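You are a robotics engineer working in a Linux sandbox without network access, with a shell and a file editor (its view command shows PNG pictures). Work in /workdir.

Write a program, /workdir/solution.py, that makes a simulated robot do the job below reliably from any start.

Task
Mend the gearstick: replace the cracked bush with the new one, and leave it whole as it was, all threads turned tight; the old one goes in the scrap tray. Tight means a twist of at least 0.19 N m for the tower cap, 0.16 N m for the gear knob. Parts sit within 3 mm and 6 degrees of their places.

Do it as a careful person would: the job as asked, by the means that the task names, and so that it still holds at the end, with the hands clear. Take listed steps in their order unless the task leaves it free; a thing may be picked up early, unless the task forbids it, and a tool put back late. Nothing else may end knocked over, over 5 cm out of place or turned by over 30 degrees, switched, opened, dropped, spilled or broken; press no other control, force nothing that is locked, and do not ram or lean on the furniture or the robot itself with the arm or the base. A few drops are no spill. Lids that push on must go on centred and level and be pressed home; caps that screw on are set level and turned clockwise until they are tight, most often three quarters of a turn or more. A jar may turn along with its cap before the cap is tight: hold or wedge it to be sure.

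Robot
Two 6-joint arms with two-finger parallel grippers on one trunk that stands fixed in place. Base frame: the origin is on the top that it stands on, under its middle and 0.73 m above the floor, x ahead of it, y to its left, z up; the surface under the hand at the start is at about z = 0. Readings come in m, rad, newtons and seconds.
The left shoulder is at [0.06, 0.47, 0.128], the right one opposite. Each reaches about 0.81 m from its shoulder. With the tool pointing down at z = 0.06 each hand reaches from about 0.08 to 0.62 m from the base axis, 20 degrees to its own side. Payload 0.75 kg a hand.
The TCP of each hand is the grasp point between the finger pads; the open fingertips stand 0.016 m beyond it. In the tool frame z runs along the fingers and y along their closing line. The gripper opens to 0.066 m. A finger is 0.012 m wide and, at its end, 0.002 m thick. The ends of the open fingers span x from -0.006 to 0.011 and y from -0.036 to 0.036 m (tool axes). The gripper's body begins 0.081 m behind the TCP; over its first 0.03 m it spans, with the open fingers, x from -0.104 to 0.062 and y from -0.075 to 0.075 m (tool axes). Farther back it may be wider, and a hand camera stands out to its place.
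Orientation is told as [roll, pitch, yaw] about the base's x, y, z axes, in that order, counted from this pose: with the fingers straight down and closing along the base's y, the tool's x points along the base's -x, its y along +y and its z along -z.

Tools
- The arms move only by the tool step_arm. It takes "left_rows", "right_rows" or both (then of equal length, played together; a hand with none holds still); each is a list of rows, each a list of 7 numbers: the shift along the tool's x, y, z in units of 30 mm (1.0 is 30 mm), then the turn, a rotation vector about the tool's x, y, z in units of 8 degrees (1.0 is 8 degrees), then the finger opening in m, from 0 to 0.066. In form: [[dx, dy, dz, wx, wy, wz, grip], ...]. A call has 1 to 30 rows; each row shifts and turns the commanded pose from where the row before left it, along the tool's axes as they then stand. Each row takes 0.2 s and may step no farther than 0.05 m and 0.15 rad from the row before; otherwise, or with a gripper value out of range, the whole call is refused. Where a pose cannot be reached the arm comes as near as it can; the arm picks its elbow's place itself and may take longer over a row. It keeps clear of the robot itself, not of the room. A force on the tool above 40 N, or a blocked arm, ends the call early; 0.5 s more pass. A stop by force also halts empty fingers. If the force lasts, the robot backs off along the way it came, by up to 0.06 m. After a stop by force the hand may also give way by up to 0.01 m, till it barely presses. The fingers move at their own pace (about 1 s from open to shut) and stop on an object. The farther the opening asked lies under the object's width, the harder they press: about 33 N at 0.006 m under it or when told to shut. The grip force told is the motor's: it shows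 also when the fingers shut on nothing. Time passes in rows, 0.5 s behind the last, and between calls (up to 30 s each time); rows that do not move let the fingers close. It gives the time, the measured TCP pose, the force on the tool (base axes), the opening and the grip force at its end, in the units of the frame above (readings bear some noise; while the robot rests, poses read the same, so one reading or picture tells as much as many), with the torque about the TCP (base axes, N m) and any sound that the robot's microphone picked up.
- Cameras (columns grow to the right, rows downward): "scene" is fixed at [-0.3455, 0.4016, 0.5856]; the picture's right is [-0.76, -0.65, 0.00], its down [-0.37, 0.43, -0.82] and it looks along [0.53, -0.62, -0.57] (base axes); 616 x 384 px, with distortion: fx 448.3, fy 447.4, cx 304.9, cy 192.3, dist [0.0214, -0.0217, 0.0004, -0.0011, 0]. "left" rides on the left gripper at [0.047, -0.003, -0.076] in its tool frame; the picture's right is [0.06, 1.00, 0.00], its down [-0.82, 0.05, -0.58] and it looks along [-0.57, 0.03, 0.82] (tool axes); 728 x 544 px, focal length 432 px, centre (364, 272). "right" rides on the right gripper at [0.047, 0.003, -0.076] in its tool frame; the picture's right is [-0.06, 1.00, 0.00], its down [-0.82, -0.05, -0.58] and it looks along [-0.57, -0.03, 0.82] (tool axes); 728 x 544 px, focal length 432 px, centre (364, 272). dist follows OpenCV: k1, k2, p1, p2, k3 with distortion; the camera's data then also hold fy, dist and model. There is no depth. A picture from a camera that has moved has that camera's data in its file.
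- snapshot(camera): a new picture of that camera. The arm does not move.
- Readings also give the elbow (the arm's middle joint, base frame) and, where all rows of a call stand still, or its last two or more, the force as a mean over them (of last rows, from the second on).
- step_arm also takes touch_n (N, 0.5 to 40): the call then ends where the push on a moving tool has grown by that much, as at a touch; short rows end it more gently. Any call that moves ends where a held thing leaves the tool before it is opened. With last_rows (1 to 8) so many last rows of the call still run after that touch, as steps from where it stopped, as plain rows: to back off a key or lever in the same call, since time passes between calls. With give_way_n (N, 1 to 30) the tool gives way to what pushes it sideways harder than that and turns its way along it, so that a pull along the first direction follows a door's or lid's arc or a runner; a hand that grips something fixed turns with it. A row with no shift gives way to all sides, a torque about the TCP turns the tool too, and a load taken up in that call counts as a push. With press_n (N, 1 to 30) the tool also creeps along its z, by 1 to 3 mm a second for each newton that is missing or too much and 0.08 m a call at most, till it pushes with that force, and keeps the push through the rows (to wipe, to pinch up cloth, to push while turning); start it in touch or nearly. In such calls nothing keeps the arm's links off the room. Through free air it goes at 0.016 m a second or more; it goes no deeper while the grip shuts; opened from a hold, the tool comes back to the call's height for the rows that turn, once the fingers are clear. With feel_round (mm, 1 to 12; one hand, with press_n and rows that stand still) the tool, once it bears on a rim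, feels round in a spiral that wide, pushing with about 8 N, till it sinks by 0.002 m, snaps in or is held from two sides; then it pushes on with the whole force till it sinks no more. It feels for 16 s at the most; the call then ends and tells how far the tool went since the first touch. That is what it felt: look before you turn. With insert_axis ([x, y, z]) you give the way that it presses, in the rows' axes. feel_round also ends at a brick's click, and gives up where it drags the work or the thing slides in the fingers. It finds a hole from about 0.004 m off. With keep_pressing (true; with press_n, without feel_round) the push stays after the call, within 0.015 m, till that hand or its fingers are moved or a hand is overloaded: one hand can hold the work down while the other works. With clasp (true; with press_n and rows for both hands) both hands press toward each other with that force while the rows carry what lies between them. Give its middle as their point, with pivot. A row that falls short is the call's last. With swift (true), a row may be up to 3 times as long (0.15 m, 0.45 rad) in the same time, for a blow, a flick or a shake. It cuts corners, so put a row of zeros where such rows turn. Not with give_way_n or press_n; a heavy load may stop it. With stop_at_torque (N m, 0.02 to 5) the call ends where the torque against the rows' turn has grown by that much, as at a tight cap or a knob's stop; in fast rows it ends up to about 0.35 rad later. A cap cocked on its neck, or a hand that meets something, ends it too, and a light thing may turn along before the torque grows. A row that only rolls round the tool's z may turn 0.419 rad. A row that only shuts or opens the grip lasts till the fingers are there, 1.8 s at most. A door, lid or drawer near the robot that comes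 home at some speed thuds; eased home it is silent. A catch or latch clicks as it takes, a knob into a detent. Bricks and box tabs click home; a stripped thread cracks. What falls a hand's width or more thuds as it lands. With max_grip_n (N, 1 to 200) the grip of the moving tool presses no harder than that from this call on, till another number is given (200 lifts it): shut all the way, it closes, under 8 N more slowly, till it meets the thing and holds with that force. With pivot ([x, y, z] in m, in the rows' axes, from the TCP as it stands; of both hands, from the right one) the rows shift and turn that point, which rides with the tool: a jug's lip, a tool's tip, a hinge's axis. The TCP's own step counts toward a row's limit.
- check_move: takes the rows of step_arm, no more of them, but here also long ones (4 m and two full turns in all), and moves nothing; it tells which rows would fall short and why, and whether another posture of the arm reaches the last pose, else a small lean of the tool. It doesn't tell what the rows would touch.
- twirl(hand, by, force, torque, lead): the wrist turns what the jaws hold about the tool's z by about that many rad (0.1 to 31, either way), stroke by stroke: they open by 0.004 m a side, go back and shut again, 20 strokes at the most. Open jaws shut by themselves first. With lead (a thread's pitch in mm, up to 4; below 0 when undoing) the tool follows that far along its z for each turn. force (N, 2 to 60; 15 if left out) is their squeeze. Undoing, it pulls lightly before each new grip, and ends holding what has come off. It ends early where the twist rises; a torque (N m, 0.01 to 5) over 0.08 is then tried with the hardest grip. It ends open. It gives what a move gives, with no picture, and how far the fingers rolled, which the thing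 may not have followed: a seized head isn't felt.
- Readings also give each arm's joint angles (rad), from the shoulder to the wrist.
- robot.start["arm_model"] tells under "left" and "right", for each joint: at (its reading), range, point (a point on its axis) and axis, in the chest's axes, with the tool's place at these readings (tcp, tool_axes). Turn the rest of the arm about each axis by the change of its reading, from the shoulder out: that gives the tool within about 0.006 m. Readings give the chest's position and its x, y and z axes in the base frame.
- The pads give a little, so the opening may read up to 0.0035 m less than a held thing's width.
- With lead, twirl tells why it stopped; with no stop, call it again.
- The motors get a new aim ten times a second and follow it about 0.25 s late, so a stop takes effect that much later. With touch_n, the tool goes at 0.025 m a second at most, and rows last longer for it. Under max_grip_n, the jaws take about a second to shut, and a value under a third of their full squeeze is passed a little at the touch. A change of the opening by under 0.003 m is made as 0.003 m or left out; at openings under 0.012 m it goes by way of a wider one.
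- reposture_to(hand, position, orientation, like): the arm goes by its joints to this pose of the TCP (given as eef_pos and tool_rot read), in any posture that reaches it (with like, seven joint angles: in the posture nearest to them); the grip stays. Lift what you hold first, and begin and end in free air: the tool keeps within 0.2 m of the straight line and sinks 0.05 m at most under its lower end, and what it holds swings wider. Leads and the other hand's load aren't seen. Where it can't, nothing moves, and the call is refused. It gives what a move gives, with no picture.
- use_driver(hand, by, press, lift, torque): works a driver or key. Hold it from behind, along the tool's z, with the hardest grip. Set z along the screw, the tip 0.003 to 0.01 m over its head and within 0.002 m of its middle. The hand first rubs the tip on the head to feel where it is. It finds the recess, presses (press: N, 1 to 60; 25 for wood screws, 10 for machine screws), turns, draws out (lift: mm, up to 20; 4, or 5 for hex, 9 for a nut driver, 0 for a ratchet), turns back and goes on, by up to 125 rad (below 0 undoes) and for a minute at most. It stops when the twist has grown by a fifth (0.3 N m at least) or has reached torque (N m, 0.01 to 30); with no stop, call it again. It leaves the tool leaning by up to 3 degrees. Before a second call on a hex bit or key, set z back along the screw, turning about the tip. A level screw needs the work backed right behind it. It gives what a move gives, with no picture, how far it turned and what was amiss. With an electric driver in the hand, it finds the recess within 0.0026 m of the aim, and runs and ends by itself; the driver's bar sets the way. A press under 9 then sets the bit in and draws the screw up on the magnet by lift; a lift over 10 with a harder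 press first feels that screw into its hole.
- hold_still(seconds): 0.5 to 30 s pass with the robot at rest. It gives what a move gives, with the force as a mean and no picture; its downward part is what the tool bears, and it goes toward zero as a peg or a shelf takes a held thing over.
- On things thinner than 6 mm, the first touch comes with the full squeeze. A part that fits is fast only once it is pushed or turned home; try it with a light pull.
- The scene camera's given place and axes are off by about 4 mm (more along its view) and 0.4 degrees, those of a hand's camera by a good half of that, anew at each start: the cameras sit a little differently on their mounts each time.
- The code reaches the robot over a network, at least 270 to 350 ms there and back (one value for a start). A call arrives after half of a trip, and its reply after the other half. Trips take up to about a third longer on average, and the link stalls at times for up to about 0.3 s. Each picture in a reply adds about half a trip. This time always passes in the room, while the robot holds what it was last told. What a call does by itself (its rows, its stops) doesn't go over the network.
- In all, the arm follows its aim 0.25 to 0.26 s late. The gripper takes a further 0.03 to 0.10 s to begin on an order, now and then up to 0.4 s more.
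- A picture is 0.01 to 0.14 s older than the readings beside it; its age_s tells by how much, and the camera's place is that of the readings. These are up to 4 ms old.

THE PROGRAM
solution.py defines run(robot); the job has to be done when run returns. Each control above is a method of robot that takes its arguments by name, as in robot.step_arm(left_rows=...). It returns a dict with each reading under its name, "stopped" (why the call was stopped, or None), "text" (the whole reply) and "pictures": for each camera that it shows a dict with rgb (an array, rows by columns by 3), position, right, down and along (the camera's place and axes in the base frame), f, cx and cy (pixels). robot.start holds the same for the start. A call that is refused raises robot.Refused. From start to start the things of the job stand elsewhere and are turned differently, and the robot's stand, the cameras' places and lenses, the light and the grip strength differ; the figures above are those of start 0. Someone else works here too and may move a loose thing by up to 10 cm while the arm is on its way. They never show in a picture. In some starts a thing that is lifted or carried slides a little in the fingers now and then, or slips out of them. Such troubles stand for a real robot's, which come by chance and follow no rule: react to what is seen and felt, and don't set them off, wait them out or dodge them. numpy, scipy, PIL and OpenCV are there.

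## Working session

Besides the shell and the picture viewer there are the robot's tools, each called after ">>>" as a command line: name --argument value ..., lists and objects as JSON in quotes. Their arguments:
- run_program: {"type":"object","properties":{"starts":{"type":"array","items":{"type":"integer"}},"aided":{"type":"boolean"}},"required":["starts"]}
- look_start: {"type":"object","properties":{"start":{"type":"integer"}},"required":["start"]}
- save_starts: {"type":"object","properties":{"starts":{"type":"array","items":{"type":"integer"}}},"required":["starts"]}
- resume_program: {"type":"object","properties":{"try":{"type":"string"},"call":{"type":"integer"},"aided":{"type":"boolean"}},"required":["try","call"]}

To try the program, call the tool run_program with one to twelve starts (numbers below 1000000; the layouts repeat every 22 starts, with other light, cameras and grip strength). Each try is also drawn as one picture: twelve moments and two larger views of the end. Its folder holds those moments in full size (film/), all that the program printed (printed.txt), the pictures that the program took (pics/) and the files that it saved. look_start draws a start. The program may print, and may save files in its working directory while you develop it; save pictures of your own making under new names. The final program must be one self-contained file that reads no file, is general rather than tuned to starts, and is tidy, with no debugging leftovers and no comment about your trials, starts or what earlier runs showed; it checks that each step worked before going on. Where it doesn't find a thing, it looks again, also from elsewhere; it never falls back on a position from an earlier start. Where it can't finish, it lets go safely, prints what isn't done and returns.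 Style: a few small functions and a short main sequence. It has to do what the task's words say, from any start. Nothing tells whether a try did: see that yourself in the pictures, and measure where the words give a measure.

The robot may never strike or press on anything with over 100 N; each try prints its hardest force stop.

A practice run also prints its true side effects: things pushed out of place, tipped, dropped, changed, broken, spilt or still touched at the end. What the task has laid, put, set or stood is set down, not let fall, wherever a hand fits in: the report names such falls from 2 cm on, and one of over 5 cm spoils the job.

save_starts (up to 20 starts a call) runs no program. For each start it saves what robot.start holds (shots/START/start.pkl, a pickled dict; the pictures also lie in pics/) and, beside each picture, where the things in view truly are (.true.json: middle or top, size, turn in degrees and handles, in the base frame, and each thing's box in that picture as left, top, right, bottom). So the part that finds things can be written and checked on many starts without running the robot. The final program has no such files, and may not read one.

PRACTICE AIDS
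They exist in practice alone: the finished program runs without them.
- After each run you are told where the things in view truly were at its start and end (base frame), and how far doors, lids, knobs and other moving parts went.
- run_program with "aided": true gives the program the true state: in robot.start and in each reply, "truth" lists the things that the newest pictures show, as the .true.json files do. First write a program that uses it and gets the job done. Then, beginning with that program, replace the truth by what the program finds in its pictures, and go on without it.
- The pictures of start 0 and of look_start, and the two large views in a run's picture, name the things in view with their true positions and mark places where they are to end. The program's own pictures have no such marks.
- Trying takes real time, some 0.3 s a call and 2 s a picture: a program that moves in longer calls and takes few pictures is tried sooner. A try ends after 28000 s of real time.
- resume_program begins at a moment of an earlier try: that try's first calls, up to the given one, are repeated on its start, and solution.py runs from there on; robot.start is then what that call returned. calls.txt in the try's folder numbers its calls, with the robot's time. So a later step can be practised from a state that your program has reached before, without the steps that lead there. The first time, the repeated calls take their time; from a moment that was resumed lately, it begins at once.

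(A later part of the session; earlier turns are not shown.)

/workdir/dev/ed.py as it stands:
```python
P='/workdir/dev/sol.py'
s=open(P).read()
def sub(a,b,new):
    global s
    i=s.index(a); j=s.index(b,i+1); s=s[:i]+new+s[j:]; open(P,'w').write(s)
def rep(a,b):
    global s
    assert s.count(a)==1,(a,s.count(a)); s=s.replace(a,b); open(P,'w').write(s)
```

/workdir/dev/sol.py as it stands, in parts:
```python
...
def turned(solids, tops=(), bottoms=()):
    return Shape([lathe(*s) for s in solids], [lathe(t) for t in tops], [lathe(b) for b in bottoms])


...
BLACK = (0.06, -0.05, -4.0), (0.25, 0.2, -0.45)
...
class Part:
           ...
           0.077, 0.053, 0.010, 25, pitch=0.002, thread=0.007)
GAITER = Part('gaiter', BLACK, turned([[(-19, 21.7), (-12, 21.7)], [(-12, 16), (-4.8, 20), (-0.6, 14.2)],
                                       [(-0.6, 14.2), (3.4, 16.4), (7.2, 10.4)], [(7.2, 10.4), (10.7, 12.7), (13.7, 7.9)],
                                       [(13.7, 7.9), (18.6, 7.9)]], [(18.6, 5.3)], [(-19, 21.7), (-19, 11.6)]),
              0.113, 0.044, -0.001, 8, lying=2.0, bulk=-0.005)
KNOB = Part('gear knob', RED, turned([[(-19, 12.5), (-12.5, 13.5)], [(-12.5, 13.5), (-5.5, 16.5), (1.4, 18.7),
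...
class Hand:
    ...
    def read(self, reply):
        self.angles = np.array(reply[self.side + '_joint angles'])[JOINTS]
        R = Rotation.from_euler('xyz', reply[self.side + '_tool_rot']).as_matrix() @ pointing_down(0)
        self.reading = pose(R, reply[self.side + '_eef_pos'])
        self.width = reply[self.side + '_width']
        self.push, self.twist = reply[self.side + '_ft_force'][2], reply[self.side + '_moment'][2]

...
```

```bash
cd /workdir; cat dev/f.sh; cat dev/dbg.py | head -120; ls runs | tail -12
```

```text
f () 
{ 
    sed -E 's/, /,/g; s/  */ /g; s/ skew\[[^]]*\]//' runs/$1/log.txt | grep -vE "free_spot|twists|is_plain|!!" | grep -m1 -B$3 -A$4 -E "$2" | cut -c1-${5:-160};
    echo
}


# ================= development hooks
import pickle, sys, time, builtins, traceback
np.set_printoptions(precision=1,suppress=True,linewidth=220,floatmode='fixed')
INJECT=0
LOG=open('log.txt','w'); ST=dict(t=0,n=0,shot=-1,truth=None,depth=0); SHOTS=[]; FITS=[]
def log(*a): print('%4d %5.0f'%(ST['n'],ST['t']),' '*ST['depth']+str(a[0]),*a[1:],file=LOG,flush=True)
def f3(v): return '['+' '.join('%.1f'%x for x in v)+']'
def fp(T): return 'None' if T is None else f3(T[:3,3]*1e3)+' ax'+f3(np.degrees(np.arcsin(np.clip(T[:3,2],-1,1))))
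def hs(h): return '%s p%s w%.1f Fz%.0f Mz%.2f q7 %.2f'%(h.side[0],f3(h.tool[:3,3]*1e3),h.width*1e3,h.push,h.twist,h.angles[5])
def tr(name):
    for t in ST['truth'] or []:
        if name in t['name'] and 'leaflet' not in t['name'] and 'centre' in t: return 'TRUE %s t%s'%([round(v*1e3) for v in t['centre']],t.get('tilt'))
    return ''
class Proxy:
    def __init__(s,r): s.r=r; s.start=r.start; s.Refused=r.Refused
    def __getattr__(s,k):
        def f(**kw):
            if k=='step_arm' and ST.get('drop'):
                key=[x for x in kw if x.endswith('_rows')][0]; rows=kw[key]; ST['drop']=0; cut=int(RNG.integers(0,len(rows)))
                if cut: s.r.step_arm(**{key:rows[:cut]}); ST['n']+=1
                s.r.step_arm(**{key:[[0]*6+[0.066]]}); ST['n']+=1; kw={key:[[0]*7]*8}; log('INJECTED DROP')
            r=getattr(s.r,k)(**kw); ST['n']+=1; ST['t']=r.get('clock',ST['t'])
            if k=='snapshot': ST['shot']+=1; ST['truth']=r.get('truth'); ST['pic']=r['pictures'][kw['camera']]
            if k=='step_arm':
                skip=('head pan','stops so far','stopped','clock','left_','right_','chest','left joints allow','right joints allow','the commanded pose now')
                ex=[l for l in r['text'].split('\n') if not l.startswith(skip)]
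                if ex or r['stopped']: log('!!',r['stopped'],ex)
            if k=='check_move' and 'short' in r['text']: ST['short']=ST.get('short',0)+1
            return r
        return f
def wrapfn(owner,name,post=None,pre=True):
    fn=getattr(owner,name) if not isinstance(owner,dict) else owner[name]
    def g(*a,**k):
        if pre: log(name,*[x.name for x in a if isinstance(x,Part)],*[x.side for x in a if isinstance(x,Hand)]); ST['depth']+=1
        try: r=fn(*a,**k)
        except Mishap as e:
            if not hasattr(e,'seen'): e.seen=1; log('MISHAP',e)
            raise
        finally: ST['depth']-=pre
        if post:
            m=post(r,*a)
            if m: log(name,m)
        return r
    setattr(owner,name,g) if not isinstance(owner,dict) else owner.update({name:g})
G=globals()
for n in 'calibrate take_off put_on scrap unhook lift_off pick_up set_down lower_onto_lever start_thread tighten let_go find_gearstick'.split(): wrapfn(G,n)
def fitpost(r,v,shapes,guesses,doubt,*a):
    ST['fit']=r; FITS.append(dict(n=ST['pn'] if hasattr(v,'n')==0 else v.n,camera=v.camera.copy(),T=r[0],score=r[1],uv=v.project(v.outline(shapes,r[0])[0]).astype(np.float16),who=sys._getframe(2).f_code.co_name+'<'+sys._getframe(3).f_code.co_name))
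wrapfn(View,'fit',fitpost,False)
def lookpost(v,h,*a): v.n=ST['n']; ST['pn']=v.n; SHOTS.append(dict(n=v.n,side=h.side,tool=h.tool,mount=h.mount,mat=h.mat,width=h.width,gear=h.gear,load=h.load and h.load.name,hold=h.hold,truth=ST['truth'],f=(ST['pic']['f'],ST['pic']['cx'],ST['pic']['cy'])))
wrapfn(Hand,'look',lookpost,False)
sc=lambda:'sc%.2f'%ST['fit'][1]+ST.pop('col','')
def colpost(r,v,p,*a):
    if r[0] is not None:
        A=v.silhouette(p.shape.solids,r[0])>v.hidden; c=max((A&v.mask(p.colour)).sum()/max(A.sum(),1),1e-3); ST['fit']=(r[0],r[1]/c); ST['col']=' c%.2f'%c
        FITS.append(dict(FITS[-1],T=r[0],score=r[1]/c,uv=v.project(v.outline([p.shape],r[0])[0]).astype(np.float16),final=1))
    if r[0] is not None and sys._getframe(3).f_code.co_name=='make_out': ST.setdefault('cand',[]).append(f3(r[0][:2,3]*1e3)+sc())
wrapfn(View,'fit_part',colpost,False)
wrapfn(G,'calibrate_camera',lambda r,h:fp(ST['fit'][0])+sc(),False)
wrapfn(G,'locate',lambda r,h,*a:'%s g%s yaw%.1f skew%s sag%.1f %s'%(sc(),f3(h.gear[:2,3]*1e3),np.degrees(heading(h.gear[:3,0])),f3(np.degrees(rotvec(h.skew))),h.sag*1e3,tr('gearstick')),False)
wrapfn(G,'height_on_lever',lambda r,h,p,e:'%s %s %s %s'%(p.name,r and round(r*1e3,1),sc(),tr(p.name)),False)
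wrapfn(G,'check_hold',lambda r,h:'%s tilt%.1f %s %s %s'%(f3(h.hold[:3,3]*1e3),np.degrees(tilt_of(h.hold)),sc(),hs(h),tr(h.load.name)),False)
wrapfn(G,'find_part',lambda r,v,p,*a:'%s %s %s %s'%(p.name,fp(r),tr(p.name),ST.pop('cand','')),False)
wrapfn(G,'find_plate',lambda r,*a:fp(r)[:18],False)
wrapfn(G,'free_spot',lambda r,*a:None if r is None else f3(r[:2]*1e3),False)
wrapfn(G,'make_out',lambda r,v,p,*a:'%s %s %s %s'%(fp(r[0]),sc(),tr(p.name),ST.pop('cand','') and '') if sys._getframe(2).f_code.co_name =='scrap' else None,False)
wrapfn(Hand,'stir',lambda r,h,*a:hs(h),False)
wrapfn(Hand,'grasp',lambda r,h,*a:hs(h),False)
STEPS=[]
def nudgepost(r,h,T):
    if sys._getframe(2).f_code.co_name in('slide','touch_down'): STEPS.append('%.1f/%.0f'%(h.tool[2,3]*1e3,h.push)+('w%.0f'%(h.width*1e3) if h.load is GAITER else '')+('(%.0f,%.0f)'%tuple(h.error(T)[:2]*1e3) if norm(h.error(T)[:2])>0.002 else ''))
wrapfn(Hand,'nudge',nudgepost,False)
def slidepost(r,h,T,*a):
    m='%s to %.0f %s | %s'%(r,T[2,3]*1e3,hs(h),' '.join(STEPS)); STEPS.clear(); return m
wrapfn(Hand,'slide',lambda r,h,T,*a:slidepost(r,h,T)[:999 if not r or T[2,3]<0.2 else 42],False)
wrapfn(Hand,'touch_down',lambda r,h,T:slidepost(round(r),h,T),False)
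def plainpost(r,v,face,T):
    seen=cv2.erode(v.silhouette([face],T),None,iterations=2)>v.hidden
    return '%.2f'%np.ptp(np.percentile(v.tones[seen,2],(15,85)))
wrapfn(View,'is_plain',plainpost,False)
wrapfn(Hand,'choose',lambda r,h,p,o:'wrist%.0f lean%.0f short%d'%(np.degrees(h.wrist_at(r)),np.degrees(np.arcsin(r[2,0])),ST.pop('short',0)),False)
wrapfn(G,'reddest',lambda r,*a:'%s %.0f %s'%(f3(r[0]*1e3),r[1]*1e3,tr('tray')),False)
TW=[]
def rollpost(r,h,a,*p):
    if 0<a<0.41 and p: TW.append('%.2f'%h.twist); return None
wrapfn(Hand,'roll',rollpost,False)
_rel=Hand.release
def rel(h,*a):
    if TW: log('twists',' '.join(TW),hs(h)); TW.clear()
    return _rel(h,*a)
Hand.release=rel
wrapfn(Hand,'go',lambda r,h,T,tol=0.001:'miss %s'%f3(h.error(T)[:3]*1e3) if norm(h.error(T)[:3])>2*tol else None,False)
DROPS={}
RNG=np.random.default_rng(0)
_fly=Hand.fly; _shift=Hand.shift
def fly(h,*a):
    if h.load:
        who=sys._getframe(2).f_code.co_name; key=(h.load.name,who)
        if key in DROPS: ST['arm']=DROPS.pop(key)
    try: return _fly(h,*a)
    finally: ST.pop('arm',None)
def shift(h,m):
    if 'arm' in ST and norm(m[:2])>0.03: ST.pop('arm'); ST['drop']=1
    return _shift(h,m)
Hand.fly=fly; Hand.shift=shift
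_run=run
def run(robot):
    global RNG
    RNG=np.random.default_rng(int(abs(np.sum(robot.start['left_eef_pos'])+np.sum(robot.start['right_joint angles']))*1e4))
    if INJECT:
        keys=[(p.name,w) for p in STACK for w in ('set_down','lower_onto_lever') if (p,w)!=(NEW_BUSH,'set_down')]+[(OLD_BUSH.name,'centre_on_tray')]
        for i in RNG.permutation(len(keys))[:INJECT]: DROPS[keys[i]]=1
        log('plan',list(DROPS))
    try: _run(Proxy(robot))
    except Exception: log(traceback.format_exc()); raise
    finally: pickle.dump((SHOTS,FITS),open('fits.pkl','wb')); log('end cpu %.0f'%time.process_time())
039_start20
040_start17
040_start21
040_start40
040_start45
041_start24
041_start26
041_start40
041_start45
042_start24
042_start26
042_start28
```

```bash
cd /workdir; . dev/f.sh; f 042_start26 "has met something" 25 6 200
```

```text
 358 549 find_part new bush [114.9 172.8 16.0] ax[-18.5 -4.1 71.0] TRUE [107,164,15] t20 
 359 549 choose wrist93 lean-17 short0
 364 560 find_part new bush [116.8 169.7 17.3] ax[-20.5 -3.6 69.1] TRUE [107,164,15] t20 
 370 572 grasp l p[111.6 168.6 33.2] w30.2 Fz2 Mz-0.01 q7 2.08
 372 573 check_hold [-0.5 0.1 17.8] tilt3.6 sc0.93 c0.88 l p[112.0 171.8 72.0] w30.1 Fz-6 Mz0.00 q7 2.02 TRUE [108,166,54] t20
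 372 573 lower_onto_lever new bush left
 376 581 check_hold [-0.3 0.0 17.0] tilt3.9 sc0.93 c0.89 l p[187.9 42.7 210.6] w30.1 Fz-6 Mz0.12 q7 0.10 TRUE [181,36,192] t0
 377 581 locate sc0.76 g[187.8 43.7] yaw0.6 sag-2.8 TRUE [180,36,31] t0
 386 595 slide True to 164 l p[189.1 42.9 162.7] w30.0 Fz4 Mz-0.01 q7 0.10 | 191.3/3 184.4/4 180.4/3 176.7/4 172.2/4 166.5/3 162.7/4
 391 602 slide True to 97 l p[187.6 42.9 95.5] w30.0 Fz3 Mz-0.04 q7 0.10 | 147.8/3 132.2/3 116.7/4 101.8/3 95.5/3
 396 608 touch_down 6 to 67 l p[187.1 42.1 83.2] w30.0 Fz9 Mz-0.07 q7 0.10 | 92.9/3 89.4/2 86.4/3 83.5/3 83.2/9
 397 612 stir l p[186.9 42.8 83.3] w30.0 Fz4 Mz-0.02 q7 0.10
 403 620 locate sc0.79 g[187.4 43.7] yaw0.7 sag-1.4 TRUE [180,36,31] t0
 403 620 height_on_lever new bush -1.3 sc0.72 c0.93 TRUE [180,36,64] t0
 403 620 put_on spring
 404 620 locate sc0.79 g[187.5 43.6] yaw0.6 sag-1.3 TRUE [180,36,31] t0
 404 620 height_on_lever spring None sc0.31 TRUE [244,118,9] t90
 406 624 find_part spring [250.9 128.5 8.8] ax[-67.5 -22.2 -3.4] TRUE [244,118,9] t90 
 406 624 pick_up spring left
 408 628 choose wrist16 lean0 short0
 411 633 find_part spring [249.2 124.9 6.7] ax[65.2 23.9 6.5] TRUE [244,118,9] t90 
 412 633 choose wrist84 lean37 short0
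 417 644 find_part spring [240.9 125.7 6.2] ax[69.0 19.6 -7.4] TRUE [244,118,9] t90 
 418 644 choose wrist81 lean37 short0
 420 650 find_part spring [241.7 125.7 6.6] ax[68.2 20.4 -7.4] TRUE [244,118,9] t90 
 425 661 MISHAP the left hand has met something
 425 661 let_go left
 429 667 put_on spring
 431 671 locate sc0.79 c0.93 g[187.0 44.0] yaw0.7 sag-0.9 TRUE [180,36,31] t0
 431 671 height_on_lever spring None sc0.39 TRUE [244,118,9] t90
 433 674 find_part spring [250.6 128.6 8.7] ax[-66.9 -22.6 -4.6] TRUE [244,118,9] t90 
 433 674 pick_up spring left
```

```bash
cd /workdir; awk 'length>120 {print FILENAME": "FNR": "length}' dev/sol.py; python3 -m pyflakes dev/sol.py 2>&1 | head; python3 - <<'E'
import ast,re
src=open('dev/sol.py').read()
t=ast.parse(src)
names=set()
for n in ast.walk(t):
    if isinstance(n,(ast.FunctionDef,ast.ClassDef)): names.add(n.name)
    if isinstance(n,ast.Name) and isinstance(n.ctx,ast.Store): names.add(n.id)
    if isinstance(n,ast.arg): names.add(n.arg)
    if isinstance(n,ast.Attribute) and isinstance(n.ctx,ast.Store): names.add(n.attr)
for n in sorted(names):
    if len(re.findall(r'\b'+n+r'\b',src))<2: print('unused',n)
E
grep -n "unhook" runs/042_start24/log.txt | head -5; cat dev/S
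```

```text
dev/sol.py: 129: 122
python3.13: No module named pyflakes
70: 253   418   unhook left
189: 588   935  unhook left
#!/bin/bash
# summary of the tries of one run
for d in /workdir/runs/$1*; do echo "== $(basename $d) $(tail -1 $d/calls.txt) | $(tail -1 $d/printed.txt | cut -c1-100)"; sed -E 's/  */ /g' $d/log.txt | grep -E "MISHAP|!!|Traceback|Error|${2:-XXXX}" | cut -c1-${3:-190} | head -30; done
```

```bash
cd /workdir/dev; PYTHONPATH=. python3 - <<'E'
from ed import *
rep("""GAITER = Part('gaiter', BLACK, turned([[(-19, 21.7), (-12, 21.7)], [(-12, 16), (-4.8, 20), (-0.6, 14.2)],
                                       [(-0.6, 14.2), (3.4, 16.4), (7.2, 10.4)], [(7.2, 10.4), (10.7, 12.7), (13.7, 7.9)],
                                       [(13.7, 7.9), (18.6, 7.9)]], [(18.6, 5.3)], [(-19, 21.7), (-19, 11.6)]),
              0.113, 0.044, -0.001, 8, lying=2.0, bulk=-0.005)""",
"""FOLDS = [[(-19, 21.7), (-12, 21.7)], [(-12, 16), (-4.8, 20), (-0.6, 14.2)], [(-0.6, 14.2), (3.4, 16.4), (7.2, 10.4)],
         [(7.2, 10.4), (10.7, 12.7), (13.7, 7.9)], [(13.7, 7.9), (18.6, 7.9)]]
GAITER = Part('gaiter', BLACK, turned(FOLDS, [(18.6, 5.3)], [(-19, 21.7), (-19, 11.6)]),
              0.113, 0.044, -0.001, 8, lying=2.0, bulk=-0.005)""")
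E
cd ..; awk 'length>120 {print FILENAME": "FNR": "length}' dev/sol.py; cp dev/sol.py dev/sol_v043.py; dev/mk; grep -n "^INJECT" solution.py
```

```text
1137:INJECT=0
```

>>> run_program --starts '[110,111,112,113,114,115,116,117,118,119,120]'

```text
start 110: the program ran to its end; ended at 1342 s after 948 calls; force stops 0; side effects: none; picture: runs/043_start110/film.png
truly, at the start (base frame, m): gearstick middle [0.18, -0.015, 0.031], turned -90.0 degrees; new bush middle [0.116, 0.21, 0.019], turned -60.0 degrees; lever gaiter middle [0.18, -0.015, 0.113], turned -90.0 degrees; tower cap middle [0.18, -0.015, 0.077], turned -90.0 degrees; gear knob middle [0.18, -0.015, 0.169], turned -90.0 degrees; scrap tray top [0.156, -0.307, 0.004], turned 64.0 degrees; red test lead middle [0.353, 0.45, 0.003]; yellow test lead middle [0.353, -0.48, 0.003]; green test lead middle [0.353, 0.51, 0.003]; blue test lead middle [0.353, -0.54, 0.003]; red plug middle [0.509, 0.47, 0.007], turned 90.0 degrees; green plug middle [0.509, 0.49, 0.007], turned 90.0 degrees; yellow plug middle [0.509, -0.46, 0.007], turned 90.0 degrees; white test lead middle [0.353, 0.57, 0.003]; yellow plug middle [0.509, -0.5, 0.007], turned 90.0 degrees; red plug middle [0.509, 0.43, 0.007], turned 90.0 degrees
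truly, at the end (base frame, m): gearstick middle [0.179, -0.012, 0.031], turned -91.0 degrees; gear lever rod middle [0.179, -0.012, 0.093], turned -92.0 degrees; lever gaiter middle [0.179, -0.012, 0.113], turned -93.0 degrees; tower cap middle [0.179, -0.012, 0.077], turned 139.0 degrees; gear knob middle [0.179, -0.012, 0.169], turned 26.0 degrees; cracked bush middle [0.169, -0.279, 0.014], turned -106.0 degrees; scrap tray top [0.156, -0.307, 0.004], turned 64.0 degrees; scrap tray middle [0.156, -0.307, 0.018], turned -116.0 degrees; spare parts board middle [0.176, 0.254, 0.005], turned -69.0 degrees; red test lead middle [0.353, 0.45, 0.003]; yellow test lead middle [0.353, -0.48, 0.003]; green test lead middle [0.353, 0.51, 0.003]; blue test lead middle [0.353, -0.54, 0.003]; red plug middle [0.509, 0.43, 0.007], turned 90.0 degrees; yellow plug middle [0.509, -0.46, 0.007], turned 90.0 degrees; white test lead middle [0.353, 0.57, 0.003]
The gearstick is mended.

start 111: the program ran to its end; ended at 1315 s after 923 calls; force stops 0; side effects: none; picture: runs/043_start111/film.png
truly, at the start (base frame, m): gearstick middle [0.18, 0.035, 0.031], turned -90.0 degrees; gear lever rod middle [0.18, 0.035, 0.093], turned -90.0 degrees; new bush middle [0.17, 0.272, 0.019], turned 97.0 degrees; lever gaiter middle [0.18, 0.035, 0.113], turned -90.0 degrees; tower cap middle [0.18, 0.035, 0.077], turned -90.0 degrees; gear knob middle [0.18, 0.035, 0.169], turned -90.0 degrees; scrap tray top [0.192, -0.195, 0.004], turned 119.0 degrees; gearstick leaflet middle [0.519, 0.127, 0.133], turned -75.0 degrees; scrap tray middle [0.192, -0.195, 0.018], turned -61.0 degrees; spare parts board middle [0.138, 0.259, 0.005], turned -69.0 degrees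; yellow test lead middle [0.353, -0.43, 0.003]; yellow plug middle [0.509, -0.41, 0.007], turned 90.0 degrees; blue test lead middle [0.353, -0.49, 0.003]; yellow plug middle [0.509, -0.45, 0.007], turned 90.0 degrees; blue plug middle [0.509, -0.47, 0.007], turned 90.0 degrees
truly, at the end (base frame, m): gearstick middle [0.179, 0.039, 0.031], turned -89.0 degrees; gear lever rod middle [0.179, 0.039, 0.093], turned -91.0 degrees; lever gaiter middle [0.179, 0.039, 0.113], turned -89.0 degrees; tower cap middle [0.179, 0.039, 0.077], turned 130.0 degrees; gear knob middle [0.179, 0.039, 0.169], turned 24.0 degrees; cracked bush middle [0.179, -0.181, 0.014], turned -106.0 degrees; scrap tray top [0.192, -0.195, 0.004], turned 119.0 degrees; yellow test lead middle [0.353, -0.43, 0.003]; spare parts board middle [0.138, 0.259, 0.005], turned -69.0 degrees; scrap tray middle [0.192, -0.195, 0.018], turned -61.0 degrees; blue test lead middle [0.353, -0.49, 0.003]; red test lead middle [0.353, 0.5, 0.003]; yellow plug middle [0.509, -0.41, 0.007], turned 90.0 degrees; yellow plug middle [0.509, -0.45, 0.007], turned 90.0 degrees; gearstick leaflet middle [0.519, 0.127, 0.133], turned -75.0 degrees; blue plug middle [0.509, -0.47, 0.007], turned 90.0 degrees
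The gearstick is mended.

start 112: the program ran to its end; ended at 1532 s after 1033 calls; force stops 0; side effects: none; picture: runs/043_start112/film.png
truly, at the start (base frame, m): gearstick middle [0.18, -0.015, 0.031], turned -90.0 degrees; new bush middle [0.217, 0.126, 0.016], turned 93.0 degrees; lever gaiter middle [0.18, -0.015, 0.113], turned -90.0 degrees; tower cap middle [0.18, -0.015, 0.077], turned -90.0 degrees; gear knob middle [0.18, -0.015, 0.169], turned -90.0 degrees; scrap tray top [0.106, -0.28, 0.004], turned 99.0 degrees; yellow test lead middle [0.353, -0.48, 0.003]; blue test lead middle [0.353, -0.54, 0.003]; yellow plug middle [0.509, -0.46, 0.007], turned 90.0 degrees; yellow plug middle [0.509, -0.5, 0.007], turned 90.0 degrees; blue plug middle [0.509, -0.52, 0.007], turned 90.0 degrees; gearstick leaflet middle [0.529, -0.07, 0.133], turned -73.0 degrees; blue plug middle [0.509, -0.56, 0.007], turned 90.0 degrees; spare parts board middle [0.129, 0.208, 0.005], turned -68.0 degrees; scrap tray middle [0.106, -0.28, 0.018], turned -81.0 degrees
truly, at the end (base frame, m): gearstick middle [0.179, -0.01, 0.031], turned -89.0 degrees; gear lever rod middle [0.179, -0.01, 0.093], turned -90.0 degrees; lever gaiter middle [0.179, -0.01, 0.113], turned -84.0 degrees; tower cap middle [0.179, -0.01, 0.077], turned 136.0 degrees; gear knob middle [0.179, -0.01, 0.169], turned 34.0 degrees; cracked bush middle [0.111, -0.247, 0.014], turned -89.0 degrees; scrap tray top [0.106, -0.28, 0.004], turned 99.0 degrees; yellow test lead middle [0.353, -0.48, 0.003]; scrap tray middle [0.106, -0.28, 0.018], turned -81.0 degrees; spare parts board middle [0.129, 0.208, 0.005], turned -68.0 degrees; blue test lead middle [0.353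, -0.54, 0.003]; yellow plug middle [0.509, -0.46, 0.007], turned 90.0 degrees; yellow plug middle [0.509, -0.5, 0.007], turned 90.0 degrees; blue plug middle [0.509, -0.52, 0.007], turned 90.0 degrees; gearstick leaflet middle [0.529, -0.07, 0.133], turned -73.0 degrees; blue plug middle [0.509, -0.56, 0.007], turned 90.0 degrees
Trouble (put on the gear knob): stopped in row 5 (left hand): the held thing left the tool; the commanded pose is now the measured one
The gearstick is mended.

start 113: the program ran to its end; ended at 1450 s after 1011 calls; force stops 0; side effects: none; picture: runs/043_start113/film.png
truly, at the start (base frame, m): gearstick middle [0.13, 0.035, 0.031], turned -90.0 degrees; gear lever rod middle [0.13, 0.035, 0.093], turned -90.0 degrees; new bush middle [0.018, 0.206, 0.019], turned -70.0 degrees; lever gaiter middle [0.13, 0.035, 0.113], turned -90.0 degrees; tower cap middle [0.13, 0.035, 0.077], turned -90.0 degrees; gear knob middle [0.13, 0.035, 0.169], turned -90.0 degrees; scrap tray top [0.028, -0.192, 0.004], turned 77.0 degrees; gearstick leaflet middle [0.485, 0.107, 0.133], turned -74.0 degrees; spare parts board middle [0.114, 0.256, 0.005], turned -89.0 degrees; yellow test lead middle [0.303, -0.43, 0.003]; scrap tray middle [0.028, -0.192, 0.018], turned -103.0 degrees; yellow plug middle [0.459, -0.41, 0.007], turned 90.0 degrees; yellow plug middle [0.459, -0.45, 0.007], turned 90.0 degrees; blue test lead middle [0.303, -0.49, 0.003]; blue plug middle [0.459, -0.47, 0.007], turned 90.0 degrees; red plug middle [0.459, 0.48, 0.007], turned 90.0 degrees
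truly, at the end (base frame, m): gearstick middle [0.127, 0.039, 0.031], turned -92.0 degrees; gear lever rod middle [0.127, 0.039, 0.093], turned -94.0 degrees; lever gaiter middle [0.127, 0.039, 0.113], turned -76.0 degrees; tower cap middle [0.127, 0.039, 0.077], turned 48.0 degrees; gear knob middle [0.127, 0.039, 0.169], turned -64.0 degrees; cracked bush middle [0.035, -0.17, 0.014], turned -82.0 degrees; scrap tray top [0.028, -0.192, 0.004], turned 77.0 degrees; yellow test lead middle [0.303, -0.43, 0.003]; blue test lead middle [0.303, -0.49, 0.003]; yellow plug middle [0.459, -0.41, 0.007], turned 90.0 degrees; spare parts board middle [0.114, 0.256, 0.005], turned -89.0 degrees; yellow plug middle [0.459, -0.45, 0.007], turned 90.0 degrees; blue plug middle [0.459, -0.47, 0.007], turned 90.0 degrees; gearstick leaflet middle [0.485, 0.107, 0.133], turned -74.0 degrees; blue plug middle [0.459, -0.51, 0.007], turned 90.0 degrees; scrap tray middle [0.028, -0.192, 0.018], turned -103.0 degrees
Trouble (put on the tower cap): the tower cap is not as it was seen
The gearstick is mended.

start 114: the program ran to its end; ended at 1295 s after 884 calls; force stops 0; side effects: none; picture: runs/043_start114/film.png
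truly, at the start (base frame, m): gearstick middle [0.18, 0.035, 0.031], turned -90.0 degrees; gear lever rod middle [0.18, 0.035, 0.093], turned -90.0 degrees; new bush middle [0.107, 0.165, 0.015], turned -35.0 degrees; lever gaiter middle [0.18, 0.035, 0.113], turned -90.0 degrees; tower cap middle [0.18, 0.035, 0.077], turned -90.0 degrees; gear knob middle [0.18, 0.035, 0.169], turned -90.0 degrees; scrap tray top [0.146, -0.264, 0.004], turned 95.0 degrees; gearstick leaflet middle [0.565, -0.017, 0.133], turned -107.0 degrees; spare parts board middle [0.199, 0.273, 0.005], turned -77.0 degrees; scrap tray middle [0.146, -0.264, 0.018], turned -85.0 degrees; yellow test lead middle [0.353, -0.43, 0.003]; yellow plug middle [0.509, -0.41, 0.007], turned 90.0 degrees; yellow plug middle [0.509, -0.45, 0.007], turned 90.0 degrees; blue test lead middle [0.353, -0.49, 0.003]; blue plug middle [0.509, -0.47, 0.007], turned 90.0 degrees; blue plug middle [0.509, -0.51, 0.007], turned 90.0 degrees
truly, at the end (base frame, m): gearstick middle [0.179, 0.037, 0.031], turned -90.0 degrees; gear lever rod middle [0.179, 0.037, 0.093], turned -92.0 degrees; lever gaiter middle [0.179, 0.038, 0.113], turned -89.0 degrees; tower cap middle [0.179, 0.037, 0.077], turned -166.0 degrees; gear knob middle [0.179, 0.037, 0.169], turned 25.0 degrees; cracked bush middle [0.154, -0.23, 0.014], turned -106.0 degrees; scrap tray top [0.146, -0.264, 0.004], turned 95.0 degrees; spare parts board middle [0.199, 0.273, 0.005], turned -77.0 degrees; yellow test lead middle [0.353, -0.43, 0.003]; scrap tray middle [0.146, -0.264, 0.018], turned -85.0 degrees; blue test lead middle [0.353, -0.49, 0.003]; yellow plug middle [0.509, -0.41, 0.007], turned 90.0 degrees; yellow plug middle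 [0.509, -0.45, 0.007], turned 90.0 degrees; blue plug middle [0.509, -0.47, 0.007], turned 90.0 degrees; blue plug middle [0.509, -0.51, 0.007], turned 90.0 degrees; gearstick leaflet middle [0.565, -0.017, 0.133], turned -107.0 degrees
The gearstick is mended.

start 115: the program ran to its end; ended at 1330 s after 927 calls; force stops 0; side effects: none; picture: runs/043_start115/film.png
truly, at the start (base frame, m): gearstick middle [0.18, 0.035, 0.031], turned -90.0 degrees; gear lever rod middle [0.18, 0.035, 0.093], turned -90.0 degrees; new bush middle [0.047, 0.193, 0.01], turned -48.0 degrees; lever gaiter middle [0.18, 0.035, 0.113], turned -90.0 degrees; tower cap middle [0.18, 0.035, 0.077], turned -90.0 degrees; gear knob middle [0.18, 0.035, 0.169], turned -90.0 degrees; gearstick leaflet middle [0.542, -0.066, 0.133], turned -88.0 degrees; scrap tray middle [0.14, -0.181, 0.018], turned -75.0 degrees; spare parts board middle [0.187, 0.26, 0.005], turned -116.0 degrees; yellow plug middle [0.509, -0.41, 0.007], turned 90.0 degrees; red test lead middle [0.353, 0.5, 0.003]; red plug middle [0.509, 0.48, 0.007], turned 90.0 degrees
truly, at the end (base frame, m): gearstick middle [0.178, 0.038, 0.031], turned -91.0 degrees; gear lever rod middle [0.178, 0.038, 0.093], turned -93.0 degrees; lever gaiter middle [0.178, 0.038, 0.113], turned -93.0 degrees; tower cap middle [0.178, 0.038, 0.077], turned 58.0 degrees; gear knob middle [0.178, 0.038, 0.169], turned 28.0 degrees; cracked bush middle [0.138, -0.164, 0.014], turned -93.0 degrees; scrap tray top [0.14, -0.181, 0.004], turned 105.0 degrees; spare parts board middle [0.187, 0.259, 0.005], turned -116.0 degrees; yellow test lead middle [0.353, -0.43, 0.003]; red test lead middle [0.353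, 0.5, 0.003]; blue test lead middle [0.353, -0.49, 0.003]; scrap tray middle [0.14, -0.181, 0.018], turned -75.0 degrees; yellow plug middle [0.509, -0.41, 0.007], turned 90.0 degrees; green test lead middle [0.353, 0.56, 0.003]; yellow plug middle [0.509, -0.45, 0.007], turned 90.0 degrees; red plug middle [0.509, 0.48, 0.007], turned 90.0 degrees
The gearstick is mended.

start 116: the program ran to its end; ended at 1492 s after 1033 calls; force stops 0; side effects: none; picture: runs/043_start116/film.png
truly, at the start (base frame, m): gearstick middle [0.18, -0.015, 0.031], turned -90.0 degrees; gear lever rod middle [0.18, -0.015, 0.093], turned -90.0 degrees; new bush middle [0.064, 0.175, 0.016], turned -88.0 degrees; lever gaiter middle [0.18, -0.015, 0.113], turned -90.0 degrees; tower cap middle [0.18, -0.015, 0.077], turned -90.0 degrees; gear knob middle [0.18, -0.015, 0.169], turned -90.0 degrees; scrap tray top [0.199, -0.296, 0.004], turned 71.0 degrees; gearstick leaflet middle [0.527, -0.027, 0.133], turned -85.0 degrees; scrap tray middle [0.199, -0.296, 0.018], turned -109.0 degrees; spare parts board middle [0.14, 0.268, 0.005], turned -66.0 degrees; yellow test lead middle [0.353, -0.48, 0.003]; yellow plug middle [0.509, -0.46, 0.007], turned 90.0 degrees; blue test lead middle [0.353, -0.54, 0.003]
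truly, at the end (base frame, m): gearstick middle [0.178, -0.011, 0.031], turned -91.0 degrees; gear lever rod middle [0.178, -0.011, 0.093], turned -93.0 degrees; lever gaiter middle [0.178, -0.01, 0.113], turned -105.0 degrees; tower cap middle [0.178, -0.011, 0.077], turned 155.0 degrees; gear knob middle [0.178, -0.011, 0.169], turned 27.0 degrees; cracked bush middle [0.22, -0.27, 0.014], turned -118.0 degrees; scrap tray top [0.199, -0.296, 0.004], turned 71.0 degrees; scrap tray middle [0.199, -0.296, 0.018], turned -109.0 degrees; red test lead middle [0.353, 0.45, 0.003]; spare parts board middle [0.141, 0.268, 0.005], turned -66.0 degrees; yellow test lead middle [0.353, -0.48, 0.003]; green test lead middle [0.353, 0.51, 0.003]; blue test lead middle [0.353, -0.54, 0.003]; red plug middle [0.509, 0.43, 0.007], turned 90.0 degrees; white test lead middle [0.353, 0.57, 0.003]; red plug middle [0.509, 0.47, 0.007], turned 90.0 degrees
Trouble (put on the new bush): the new bush cannot be made out in the fingers
Trouble (put on the tower cap): the tower cap cannot be made out in the fingers
Trouble (put on the tower cap): stopped in row 3 (left hand): the held thing left the tool; the commanded pose is now the measured one
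The gearstick is mended.

start 117: the program ran to its end; ended at 1340 s after 975 calls; force stops 0; side effects: none; picture: runs/043_start117/film.png
truly, at the start (base frame, m): gearstick middle [0.18, -0.015, 0.031], turned -90.0 degrees; gear lever rod middle [0.18, -0.015, 0.093], turned -90.0 degrees; new bush middle [0.185, 0.155, 0.019], turned 116.0 degrees; lever gaiter middle [0.18, -0.015, 0.113], turned -90.0 degrees; tower cap middle [0.18, -0.015, 0.077], turned -90.0 degrees; gear knob middle [0.18, -0.015, 0.169], turned -90.0 degrees; scrap tray top [0.097, -0.251, 0.004], turned 107.0 degrees; gearstick leaflet middle [0.538, 0.079, 0.133], turned -104.0 degrees; spare parts board middle [0.162, 0.219, 0.005], turned -109.0 degrees; scrap tray middle [0.097, -0.251, 0.018], turned -73.0 degrees; yellow test lead middle [0.353, -0.48, 0.003]; yellow plug middle [0.509, -0.46, 0.007], turned 90.0 degrees
truly, at the end (base frame, m): gearstick middle [0.18, -0.013, 0.031], turned -89.0 degrees; gear lever rod middle [0.18, -0.013, 0.093], turned -91.0 degrees; lever gaiter middle [0.18, -0.012, 0.113], turned -93.0 degrees; tower cap middle [0.18, -0.013, 0.077], turned 144.0 degrees; gear knob middle [0.18, -0.013, 0.169], turned 27.0 degrees; cracked bush middle [0.091, -0.229, 0.014], turned -90.0 degrees; scrap tray top [0.098, -0.251, 0.004], turned 107.0 degrees; red test lead middle [0.353, 0.45, 0.003]; spare parts board middle [0.162, 0.219, 0.005], turned -109.0 degrees; yellow test lead middle [0.353, -0.48, 0.003]; green test lead middle [0.353, 0.51, 0.003]; scrap tray middle [0.098, -0.251, 0.018], turned -73.0 degrees; blue test lead middle [0.353, -0.54, 0.003]; red plug middle [0.509, 0.43, 0.007], turned 90.0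 degrees; yellow plug middle [0.509, -0.46, 0.007], turned 90.0 degrees; white test lead middle [0.353, 0.57, 0.003]
The gearstick is mended.

start 118: the program ran to its end; ended at 1407 s after 1006 calls; force stops 0; side effects: none; picture: runs/043_start118/film.png
truly, at the start (base frame, m): gearstick middle [0.13, -0.015, 0.031], turned -90.0 degrees; new bush middle [0.164, 0.094, 0.016], turned -7.0 degrees; lever gaiter middle [0.13, -0.015, 0.113], turned -90.0 degrees; tower cap middle [0.13, -0.015, 0.077], turned -90.0 degrees; gear knob middle [0.13, -0.015, 0.169], turned -90.0 degrees; scrap tray top [0.047, -0.214, 0.004], turned 95.0 degrees; red plug middle [0.459, 0.47, 0.007], turned 90.0 degrees; green plug middle [0.459, 0.49, 0.007], turned 90.0 degrees; red plug middle [0.459, 0.43, 0.007], turned 90.0 degrees; green plug middle [0.459, 0.53, 0.007], turned 90.0 degrees; white plug middle [0.459, 0.55, 0.007], turned 90.0 degrees; red test lead middle [0.303, 0.45, 0.003]; green test lead middle [0.303, 0.51, 0.003]; white plug middle [0.459, 0.59, 0.007], turned 90.0 degrees; white test lead middle [0.303, 0.57, 0.003]; yellow plug middle [0.459, -0.46, 0.007], turned 90.0 degrees
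truly, at the end (base frame, m): gearstick middle [0.132, -0.011, 0.031], turned -87.0 degrees; gear lever rod middle [0.132, -0.011, 0.093], turned -89.0 degrees; lever gaiter middle [0.132, -0.01, 0.113], turned -89.0 degrees; tower cap middle [0.132, -0.011, 0.077], turned 131.0 degrees; gear knob middle [0.132, -0.011, 0.169], turned 28.0 degrees; cracked bush middle [0.044, -0.188, 0.014], turned -80.0 degrees; scrap tray top [0.047, -0.214, 0.004], turned 95.0 degrees; red test lead middle [0.303, 0.45, 0.003]; yellow test lead middle [0.303, -0.48, 0.003]; green test lead middle [0.303, 0.51, 0.003]; spare parts board middle [0.133, 0.223, 0.005], turned -101.0 degrees; red plug middle [0.459, 0.43, 0.007], turned 90.0 degrees; yellow plug middle [0.459, -0.46, 0.007], turned 90.0 degrees; blue test lead middle [0.303, -0.54, 0.003]; red plug middle [0.459, 0.47, 0.007], turned 90.0 degrees; green plug middle [0.459, 0.49, 0.007], turned 90.0 degrees
The gearstick is mended.

start 119: the program ran to its end; ended at 1389 s after 931 calls; force stops 0; side effects: none; picture: runs/043_start119/film.png
truly, at the start (base frame, m): gearstick middle [0.13, -0.015, 0.031], turned -90.0 degrees; gear lever rod middle [0.13, -0.015, 0.093], turned -90.0 degrees; new bush middle [0.161, 0.2, 0.019], turned 136.0 degrees; lever gaiter middle [0.13, -0.015, 0.113], turned -90.0 degrees; tower cap middle [0.13, -0.015, 0.077], turned -90.0 degrees; gear knob middle [0.13, -0.015, 0.169], turned -90.0 degrees; scrap tray top [0.147, -0.249, 0.004], turned 122.0 degrees; red plug middle [0.459, 0.47, 0.007], turned 90.0 degrees; green plug middle [0.459, 0.49, 0.007], turned 90.0 degrees; red plug middle [0.459, 0.43, 0.007], turned 90.0 degrees; green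 plug middle [0.459, 0.53, 0.007], turned 90.0 degrees; white plug middle [0.459, 0.55, 0.007], turned 90.0 degrees; red test lead middle [0.303, 0.45, 0.003]; green test lead middle [0.303, 0.51, 0.003]; white plug middle [0.459, 0.59, 0.007], turned 90.0 degrees; white test lead middle [0.303, 0.57, 0.003]
truly, at the end (base frame, m): gearstick middle [0.13, -0.015, 0.031], turned -90.0 degrees; gear lever rod middle [0.13, -0.015, 0.093], turned -92.0 degrees; lever gaiter middle [0.13, -0.015, 0.113], turned -88.0 degrees; tower cap middle [0.13, -0.015, 0.077], turned 133.0 degrees; gear knob middle [0.13, -0.015, 0.169], turned 26.0 degrees; cracked bush middle [0.14, -0.231, 0.014], turned -97.0 degrees; scrap tray top [0.147, -0.249, 0.004], turned 122.0 degrees; red test lead middle [0.303, 0.45, 0.003]; yellow test lead middle [0.303, -0.48, 0.003]; scrap tray middle [0.147, -0.249, 0.018], turned -58.0 degrees; green test lead middle [0.303, 0.51, 0.003]; red plug middle [0.459, 0.43, 0.007], turned 90.0 degrees; yellow plug middle [0.459, -0.46, 0.007], turned 90.0 degrees; spare parts board middle [0.105, 0.22, 0.005], turned -100.0 degrees; blue test lead middle [0.303, -0.54, 0.003]; red plug middle [0.459, 0.47, 0.007], turned 90.0 degrees
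The gearstick is mended.

start 120: the program ran to its end; ended at 1415 s after 770 calls; force stops 0; side effects: none; picture: runs/043_start120/film.png
truly, at the start (base frame, m): gearstick middle [0.13, -0.015, 0.031], turned -90.0 degrees; new bush middle [-0.023, 0.25, 0.019], turned 139.0 degrees; lever gaiter middle [0.13, -0.015, 0.113], turned -90.0 degrees; tower cap middle [0.13, -0.015, 0.077], turned -90.0 degrees; gear knob middle [0.13, -0.015, 0.169], turned -90.0 degrees; scrap tray top [0.119, -0.275, 0.004], turned 78.0 degrees; gearstick leaflet middle [0.486, -0.072, 0.133], turned -87.0 degrees; yellow test lead middle [0.303, -0.48, 0.003]; yellow plug middle [0.459, -0.46, 0.007], turned 90.0 degrees; blue test lead middle [0.303, -0.54, 0.003]; yellow plug middle [0.459, -0.5, 0.007], turned 90.0 degrees; blue plug middle [0.459, -0.52, 0.007], turned 90.0 degrees; scrap tray middle [0.119, -0.275, 0.018], turned -102.0 degrees; blue plug middle [0.459, -0.56, 0.007], turned 90.0 degrees; spare parts board middle [0.037, 0.212, 0.005], turned -78.0 degrees
truly, at the end (base frame, m): gearstick middle [0.131, -0.014, 0.031], turned -89.0 degrees; gear lever rod middle [0.132, -0.03, 0.101], turned -89.0 degrees; new bush middle [-0.023, 0.25, 0.019], turned 139.0 degrees; lever spring middle [0.203, 0.19, 0.008], turned -68.0 degrees; lever gaiter middle [0.208, 0.113, 0.019], turned -67.0 degrees; tower cap middle [0.281, 0.104, 0.023], turned 5.0 degrees; gear knob middle [0.241, 0.04, 0.019], turned -116.0 degrees; cracked bush middle [0.131, -0.021, 0.075], turned -93.0 degrees; scrap tray top [0.119, -0.275, 0.004], turned 78.0 degrees; red test lead middle [0.303, 0.45, 0.003]; yellow test lead middle [0.303, -0.48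, 0.003]; scrap tray middle [0.119, -0.275, 0.018], turned -102.0 degrees; green test lead middle [0.303, 0.51, 0.003]; red plug middle [0.459, 0.43, 0.007], turned 90.0 degrees; yellow plug middle [0.459, -0.46, 0.007], turned 90.0 degrees; blue test lead middle [0.303, -0.54, 0.003]
Trouble (scrap the cracked bush): the cracked bush is not in the fingers
Trouble (scrap the cracked bush): stopped in row 2 (right hand): the held thing left the tool; the commanded pose is now the measured one
Trouble (scrap the cracked bush): the cracked bush is not to be seen
Trouble (scrap the cracked bush): the cracked bush is not to be seen
Trouble (scrap the cracked bush): the cracked bush is not to be seen
Trouble (scrap the cracked bush): the cracked bush is not to be seen
Trouble (scrap the cracked bush): the cracked bush is not to be seen
Trouble (scrap the cracked bush): the cracked bush is not to be seen
Not done: scrap the cracked bush, put on the new bush, put on the spring, put on the tower cap, put on the gaiter, put on the gear knob
```

```bash
cd /workdir; . dev/f.sh; f 043_start120 "^ ?[0-9]+ [0-9]+ scrap" 14 50 230
```

```text
 230 370 check_hold [2.2 -0.0 9.4] tilt0.9 sc0.73 c0.94 l p[131.6 -11.9 219.9] w51.8 Fz-7 Mz-0.12 q7 2.87 
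 230 370 set_down left
 231 370 choose wrist14 lean1 short0
 248 398 touch_down 7 to 12 l p[283.1 102.3 31.7] w51.8 Fz10 Mz-0.15 q7 0.29 | 61.9/1 60.6/3 57.0/2 53.0/1 50.0/3 48.0/2 43.9/2 40.6/2 36.4/1 35.5/3 32.8/5 32.5/6 31.7/10
 252 403 take_off spring
 256 410 lift_off spring left
 259 414 locate sc0.87 g[132.9 -11.9] yaw1.0 sag-2.8 
 259 414 height_on_lever spring 0.2 sc0.97 c0.77 
 267 427 grasp l p[133.6 -12.3 90.6] w17.1 Fz5 Mz0.00 q7 0.05
 276 439 slide True to 220 l p[132.8 -11.9 224.2] w17.1 F
 277 439 check_hold [-1.7 -0.0 7.2] tilt2.5 sc0.82 c0.85 l p[132.8 -11.9 224.2] w17.1 Fz-6 Mz0.08 q7 0.04 
 277 439 set_down left
 278 439 choose wrist3 lean2 short0
 294 463 touch_down 10 to -5 l p[204.8 188.2 14.0] w17.1 Fz13 Mz0.03 q7 0.10 | 44.2/1 40.4/1 37.2/3 33.7/3 29.6/1 27.8/3 23.6/2 21.5/4 18.4/3 15.7/6 15.1/8 14.0/13
 298 468 scrap cracked bush
 304 478 reddest [151.6 -233.8 0.0] 26 
 306 480 reddest [142.5 -238.0 0.0] 33 
 308 482 reddest [137.1 -241.1 0.0] 38 
 308 482 lift_off cracked bush right
 311 486 locate sc0.75 g[132.8 -17.4] yaw0.7 sag-8.2 
 311 486 height_on_lever cracked bush -0.0 sc0.70 c0.89 
 321 502 MISHAP the cracked bush is not in the fingers
 321 502 let_go right
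 325 510 scrap cracked bush
 328 514 reddest [151.6 -233.8 0.0] 26 
 330 516 reddest [142.7 -240.7 0.0] 34 
 332 518 reddest [134.7 -242.0 0.0] 38 
 332 518 lift_off cracked bush right
 335 522 locate sc0.73 g[132.8 -17.2] yaw0.7 sag-8.3 
 335 522 height_on_lever cracked bush -0.6 sc0.63 c0.89 
 344 540 grasp r p[137.3 -18.8 82.1] w18.5 Fz-0 Mz-0.09 q7 -0.01
 346 543 MISHAP stopped in row 2 (right hand): the held thing left the tool; the commanded pose is now the measured one
 346 543 let_go right
 350 550 scrap cracked bush
 353 554 reddest [153.1 -234.9 0.0] 26 
 355 556 reddest [145.3 -239.3 0.0] 34 
 357 558 reddest [136.0 -240.7 0.0] 36 
 357 558 lift_off cracked bush right
 360 563 locate sc0.65 g[132.6 -17.0] yaw0.7 sag-8.3 
 360 563 height_on_lever cracked bush None sc0.38 
 363 567 find_part cracked bush None 
 366 574 find_part cracked bush None 
 369 583 find_part cracked bush None 
 371 588 find_part cracked bush None 
 374 593 find_part cracked bush None 
 378 600 find_part cracked bush None 
 381 607 find_part cracked bush None 
 384 616 find_part cracked bush None 
 386 620 find_part cracked bush None 
 389 626 find_part cracked bush None 
 393 633 find_part cracked bush None 
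 396 639 find_part cracked bush None 
 399 648 find_part cracked bush None 
 401 653 find_part cracked bush None 
 404 659 find_part cracked bush None 
 408 666 find_part cracked bush None 
 411 672 find_part cracked bush None 
 414 681 find_part cracked bush None 
 416 686 find_part cracked bush None 
 419 692 find_part cracked bush None 
 419 692 MISHAP the cracked bush is not to be seen
 419 692 scrap cracked bush
 423 698 reddest [149.8 -234.5 0.0] 26 
 425 701 reddest [143.6 -239.6 0.0] 33 
 427 702 reddest [137.0 -242.0 0.0] 38 
```

```bash
cd /workdir; cat dev/V; sed -n 1,200p dev/rv.py | head -60; ls runs/043_start120/ runs/043_start120/film; sed -n 309,348p runs/043_start120/calls.txt | cut -c1-160
```

```text
#!/usr/bin/env python3
"""V run n1 n2 ... : pictures with the best fits drawn in"""
import sys,glob,pickle,numpy as np,cv2,argparse
a=argparse.ArgumentParser();a.add_argument('run');a.add_argument('n',nargs='+',type=int);a.add_argument('-c',type=int,default=3);a.add_argument('-s',type=float,default=0.7);a.add_argument('-z',type=int,default=0);a.add_argument('-N',action='store_true');a=a.parse_args()
d=sorted(glob.glob('/workdir/runs/%s*'%a.run))[-1]; S,F=pickle.load(open(d+'/fits.pkl','rb')); pics=sorted(glob.glob(d+'/pics/*.png'),key=lambda f:int(f.split('/')[-1].split('_')[0]))
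pics=[p for p in pics if not p.split('/')[-1].startswith('000')]; ims=[]
for n in a.n:
    i=min(range(len(S)),key=lambda i:abs(S[i]['n']-n)); im=cv2.imread(pics[i]); fs=[f for f in F if f['n']==S[i]['n']]; fs=[f for f in fs if 'final' in f] or fs
    k=2 if a.z else 1; im=cv2.resize(im,None,fx=k,fy=k,interpolation=cv2.INTER_CUBIC)
    for f,c in zip(fs*(not a.N),[(0,255,255),(255,0,255),(255,255,0),(0,0,255)]*9):
        for u in f['uv'].astype(float): cv2.circle(im,(int(u[0]*k+(k-1)/2+.5),int(u[1]*k+(k-1)/2+.5)),0 if k==1 else 1,c,-1)
    if a.z and fs:
        c=np.clip(fs[-1]['uv'].astype(float).mean(0)*2,(a.z,a.z),(1456-a.z,1088-a.z)).astype(int); im=im[c[1]-a.z:c[1]+a.z,c[0]-a.z:c[0]+a.z]
    im=cv2.resize(im[::-1,::-1].copy(),None,fx=a.s,fy=a.s,interpolation=cv2.INTER_AREA); cv2.putText(im,'%d '%S[i]['n']+' '.join('%.2f'%f['score'] for f in fs[:5]),(3,14),0,.45,(0,255,255)); ims.append(im)
while len(ims)%min(a.c,len(ims)): ims.append(ims[0]*0)
cv2.imwrite('/workdir/pics/m.png',np.vstack([np.hstack(ims[i:i+a.c]) for i in range(0,len(ims),a.c)]))
import sys,pickle,glob,json; sys.path.insert(0,'/workdir/dev')
from sol import *
np.set_printoptions(precision=2,suppress=True,linewidth=200)
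def load(run):
    d=sorted(glob.glob('/workdir/runs/%s*'%run))[-1]; S,F=pickle.load(open(d+'/fits.pkl','rb'))
    pics=[p for p in sorted(glob.glob(d+'/pics/*.png'),key=lambda f:int(f.split('/')[-1].split('_')[0])) if not p.split('/')[-1].startswith('000')]
    for s,p in zip(S,pics): s['file']=p; s['fits']=[f for f in F if f['n']==s['n']]
    return S
PARTS={p.name:p for p in STACK+[OLD_BUSH]}
def view(s,tool_axes=False):
    pic=dict(rgb=cv2.imread(s['file'])[...,::-1].copy(),f=s['f'][0],cx=s['f'][1],cy=s['f'][2]); T=pose() if tool_axes else s['tool']
    v=View(pic,T@s['mount'],s['mat']); v.hidden=v.silhouette(fingers(s['width']),T,3)
    if s['load'] and not tool_axes: v.hidden|=v.silhouette(PARTS[s['load']].shape.solids,T@s['hold'],6)
    return v
def at(S,n): return min(S,key=lambda s:abs(s['n']-n))
def true(s,name):
    for t in s['truth'] or []:
        if name in t['name'] and 'centre' in t and 'leaflet' not in t['name']: return t
runs/043_start120/:
calls.txt
film
film.png
fits.pkl
log.txt
pics
printed.txt
solution.py

runs/043_start120/film:
00_0s.png
01_49s.png
02_84s.png
03_142s.png
04_220s.png
05_342s.png
06_471s.png
07_648s.png
08_806s.png
09_993s.png
10_1164s.png
11_1415s.png
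309 484.7 s step_arm
310 486.4 s step_arm
311 486.7 s snapshot
312 488.5 s step_arm
313 489.5 s step_arm
314 491.0 s step_arm
315 493.0 s step_arm
316 494.3 s step_arm
317 495.7 s step_arm
318 496.9 s step_arm
319 498.2 s step_arm
320 499.4 s step_arm
321 502.1 s step_arm
322 504.0 s hold_still
323 505.7 s step_arm
324 507.7 s step_arm
325 509.6 s step_arm
326 511.7 s step_arm
327 513.7 s step_arm
328 514.1 s snapshot
329 516.2 s step_arm
330 516.6 s snapshot
331 518.1 s step_arm
332 518.5 s snapshot
333 520.5 s step_arm
334 522.1 s step_arm
335 522.6 s snapshot
336 524.6 s step_arm
337 525.6 s step_arm
338 527.2 s step_arm
339 529.2 s step_arm
340 530.5 s step_arm
341 531.8 s step_arm
342 533.0 s step_arm
343 538.9 s step_arm
344 539.9 s step_arm
345 541.2 s step_arm
346 543.1 s step_arm
347 544.9 s hold_still
348 546.2 s step_arm
```

```bash
cd /workdir; dev/V 043_start120 311 335 360 -z 160 -c 3 -s 1.6
```

```text
(no output)
```

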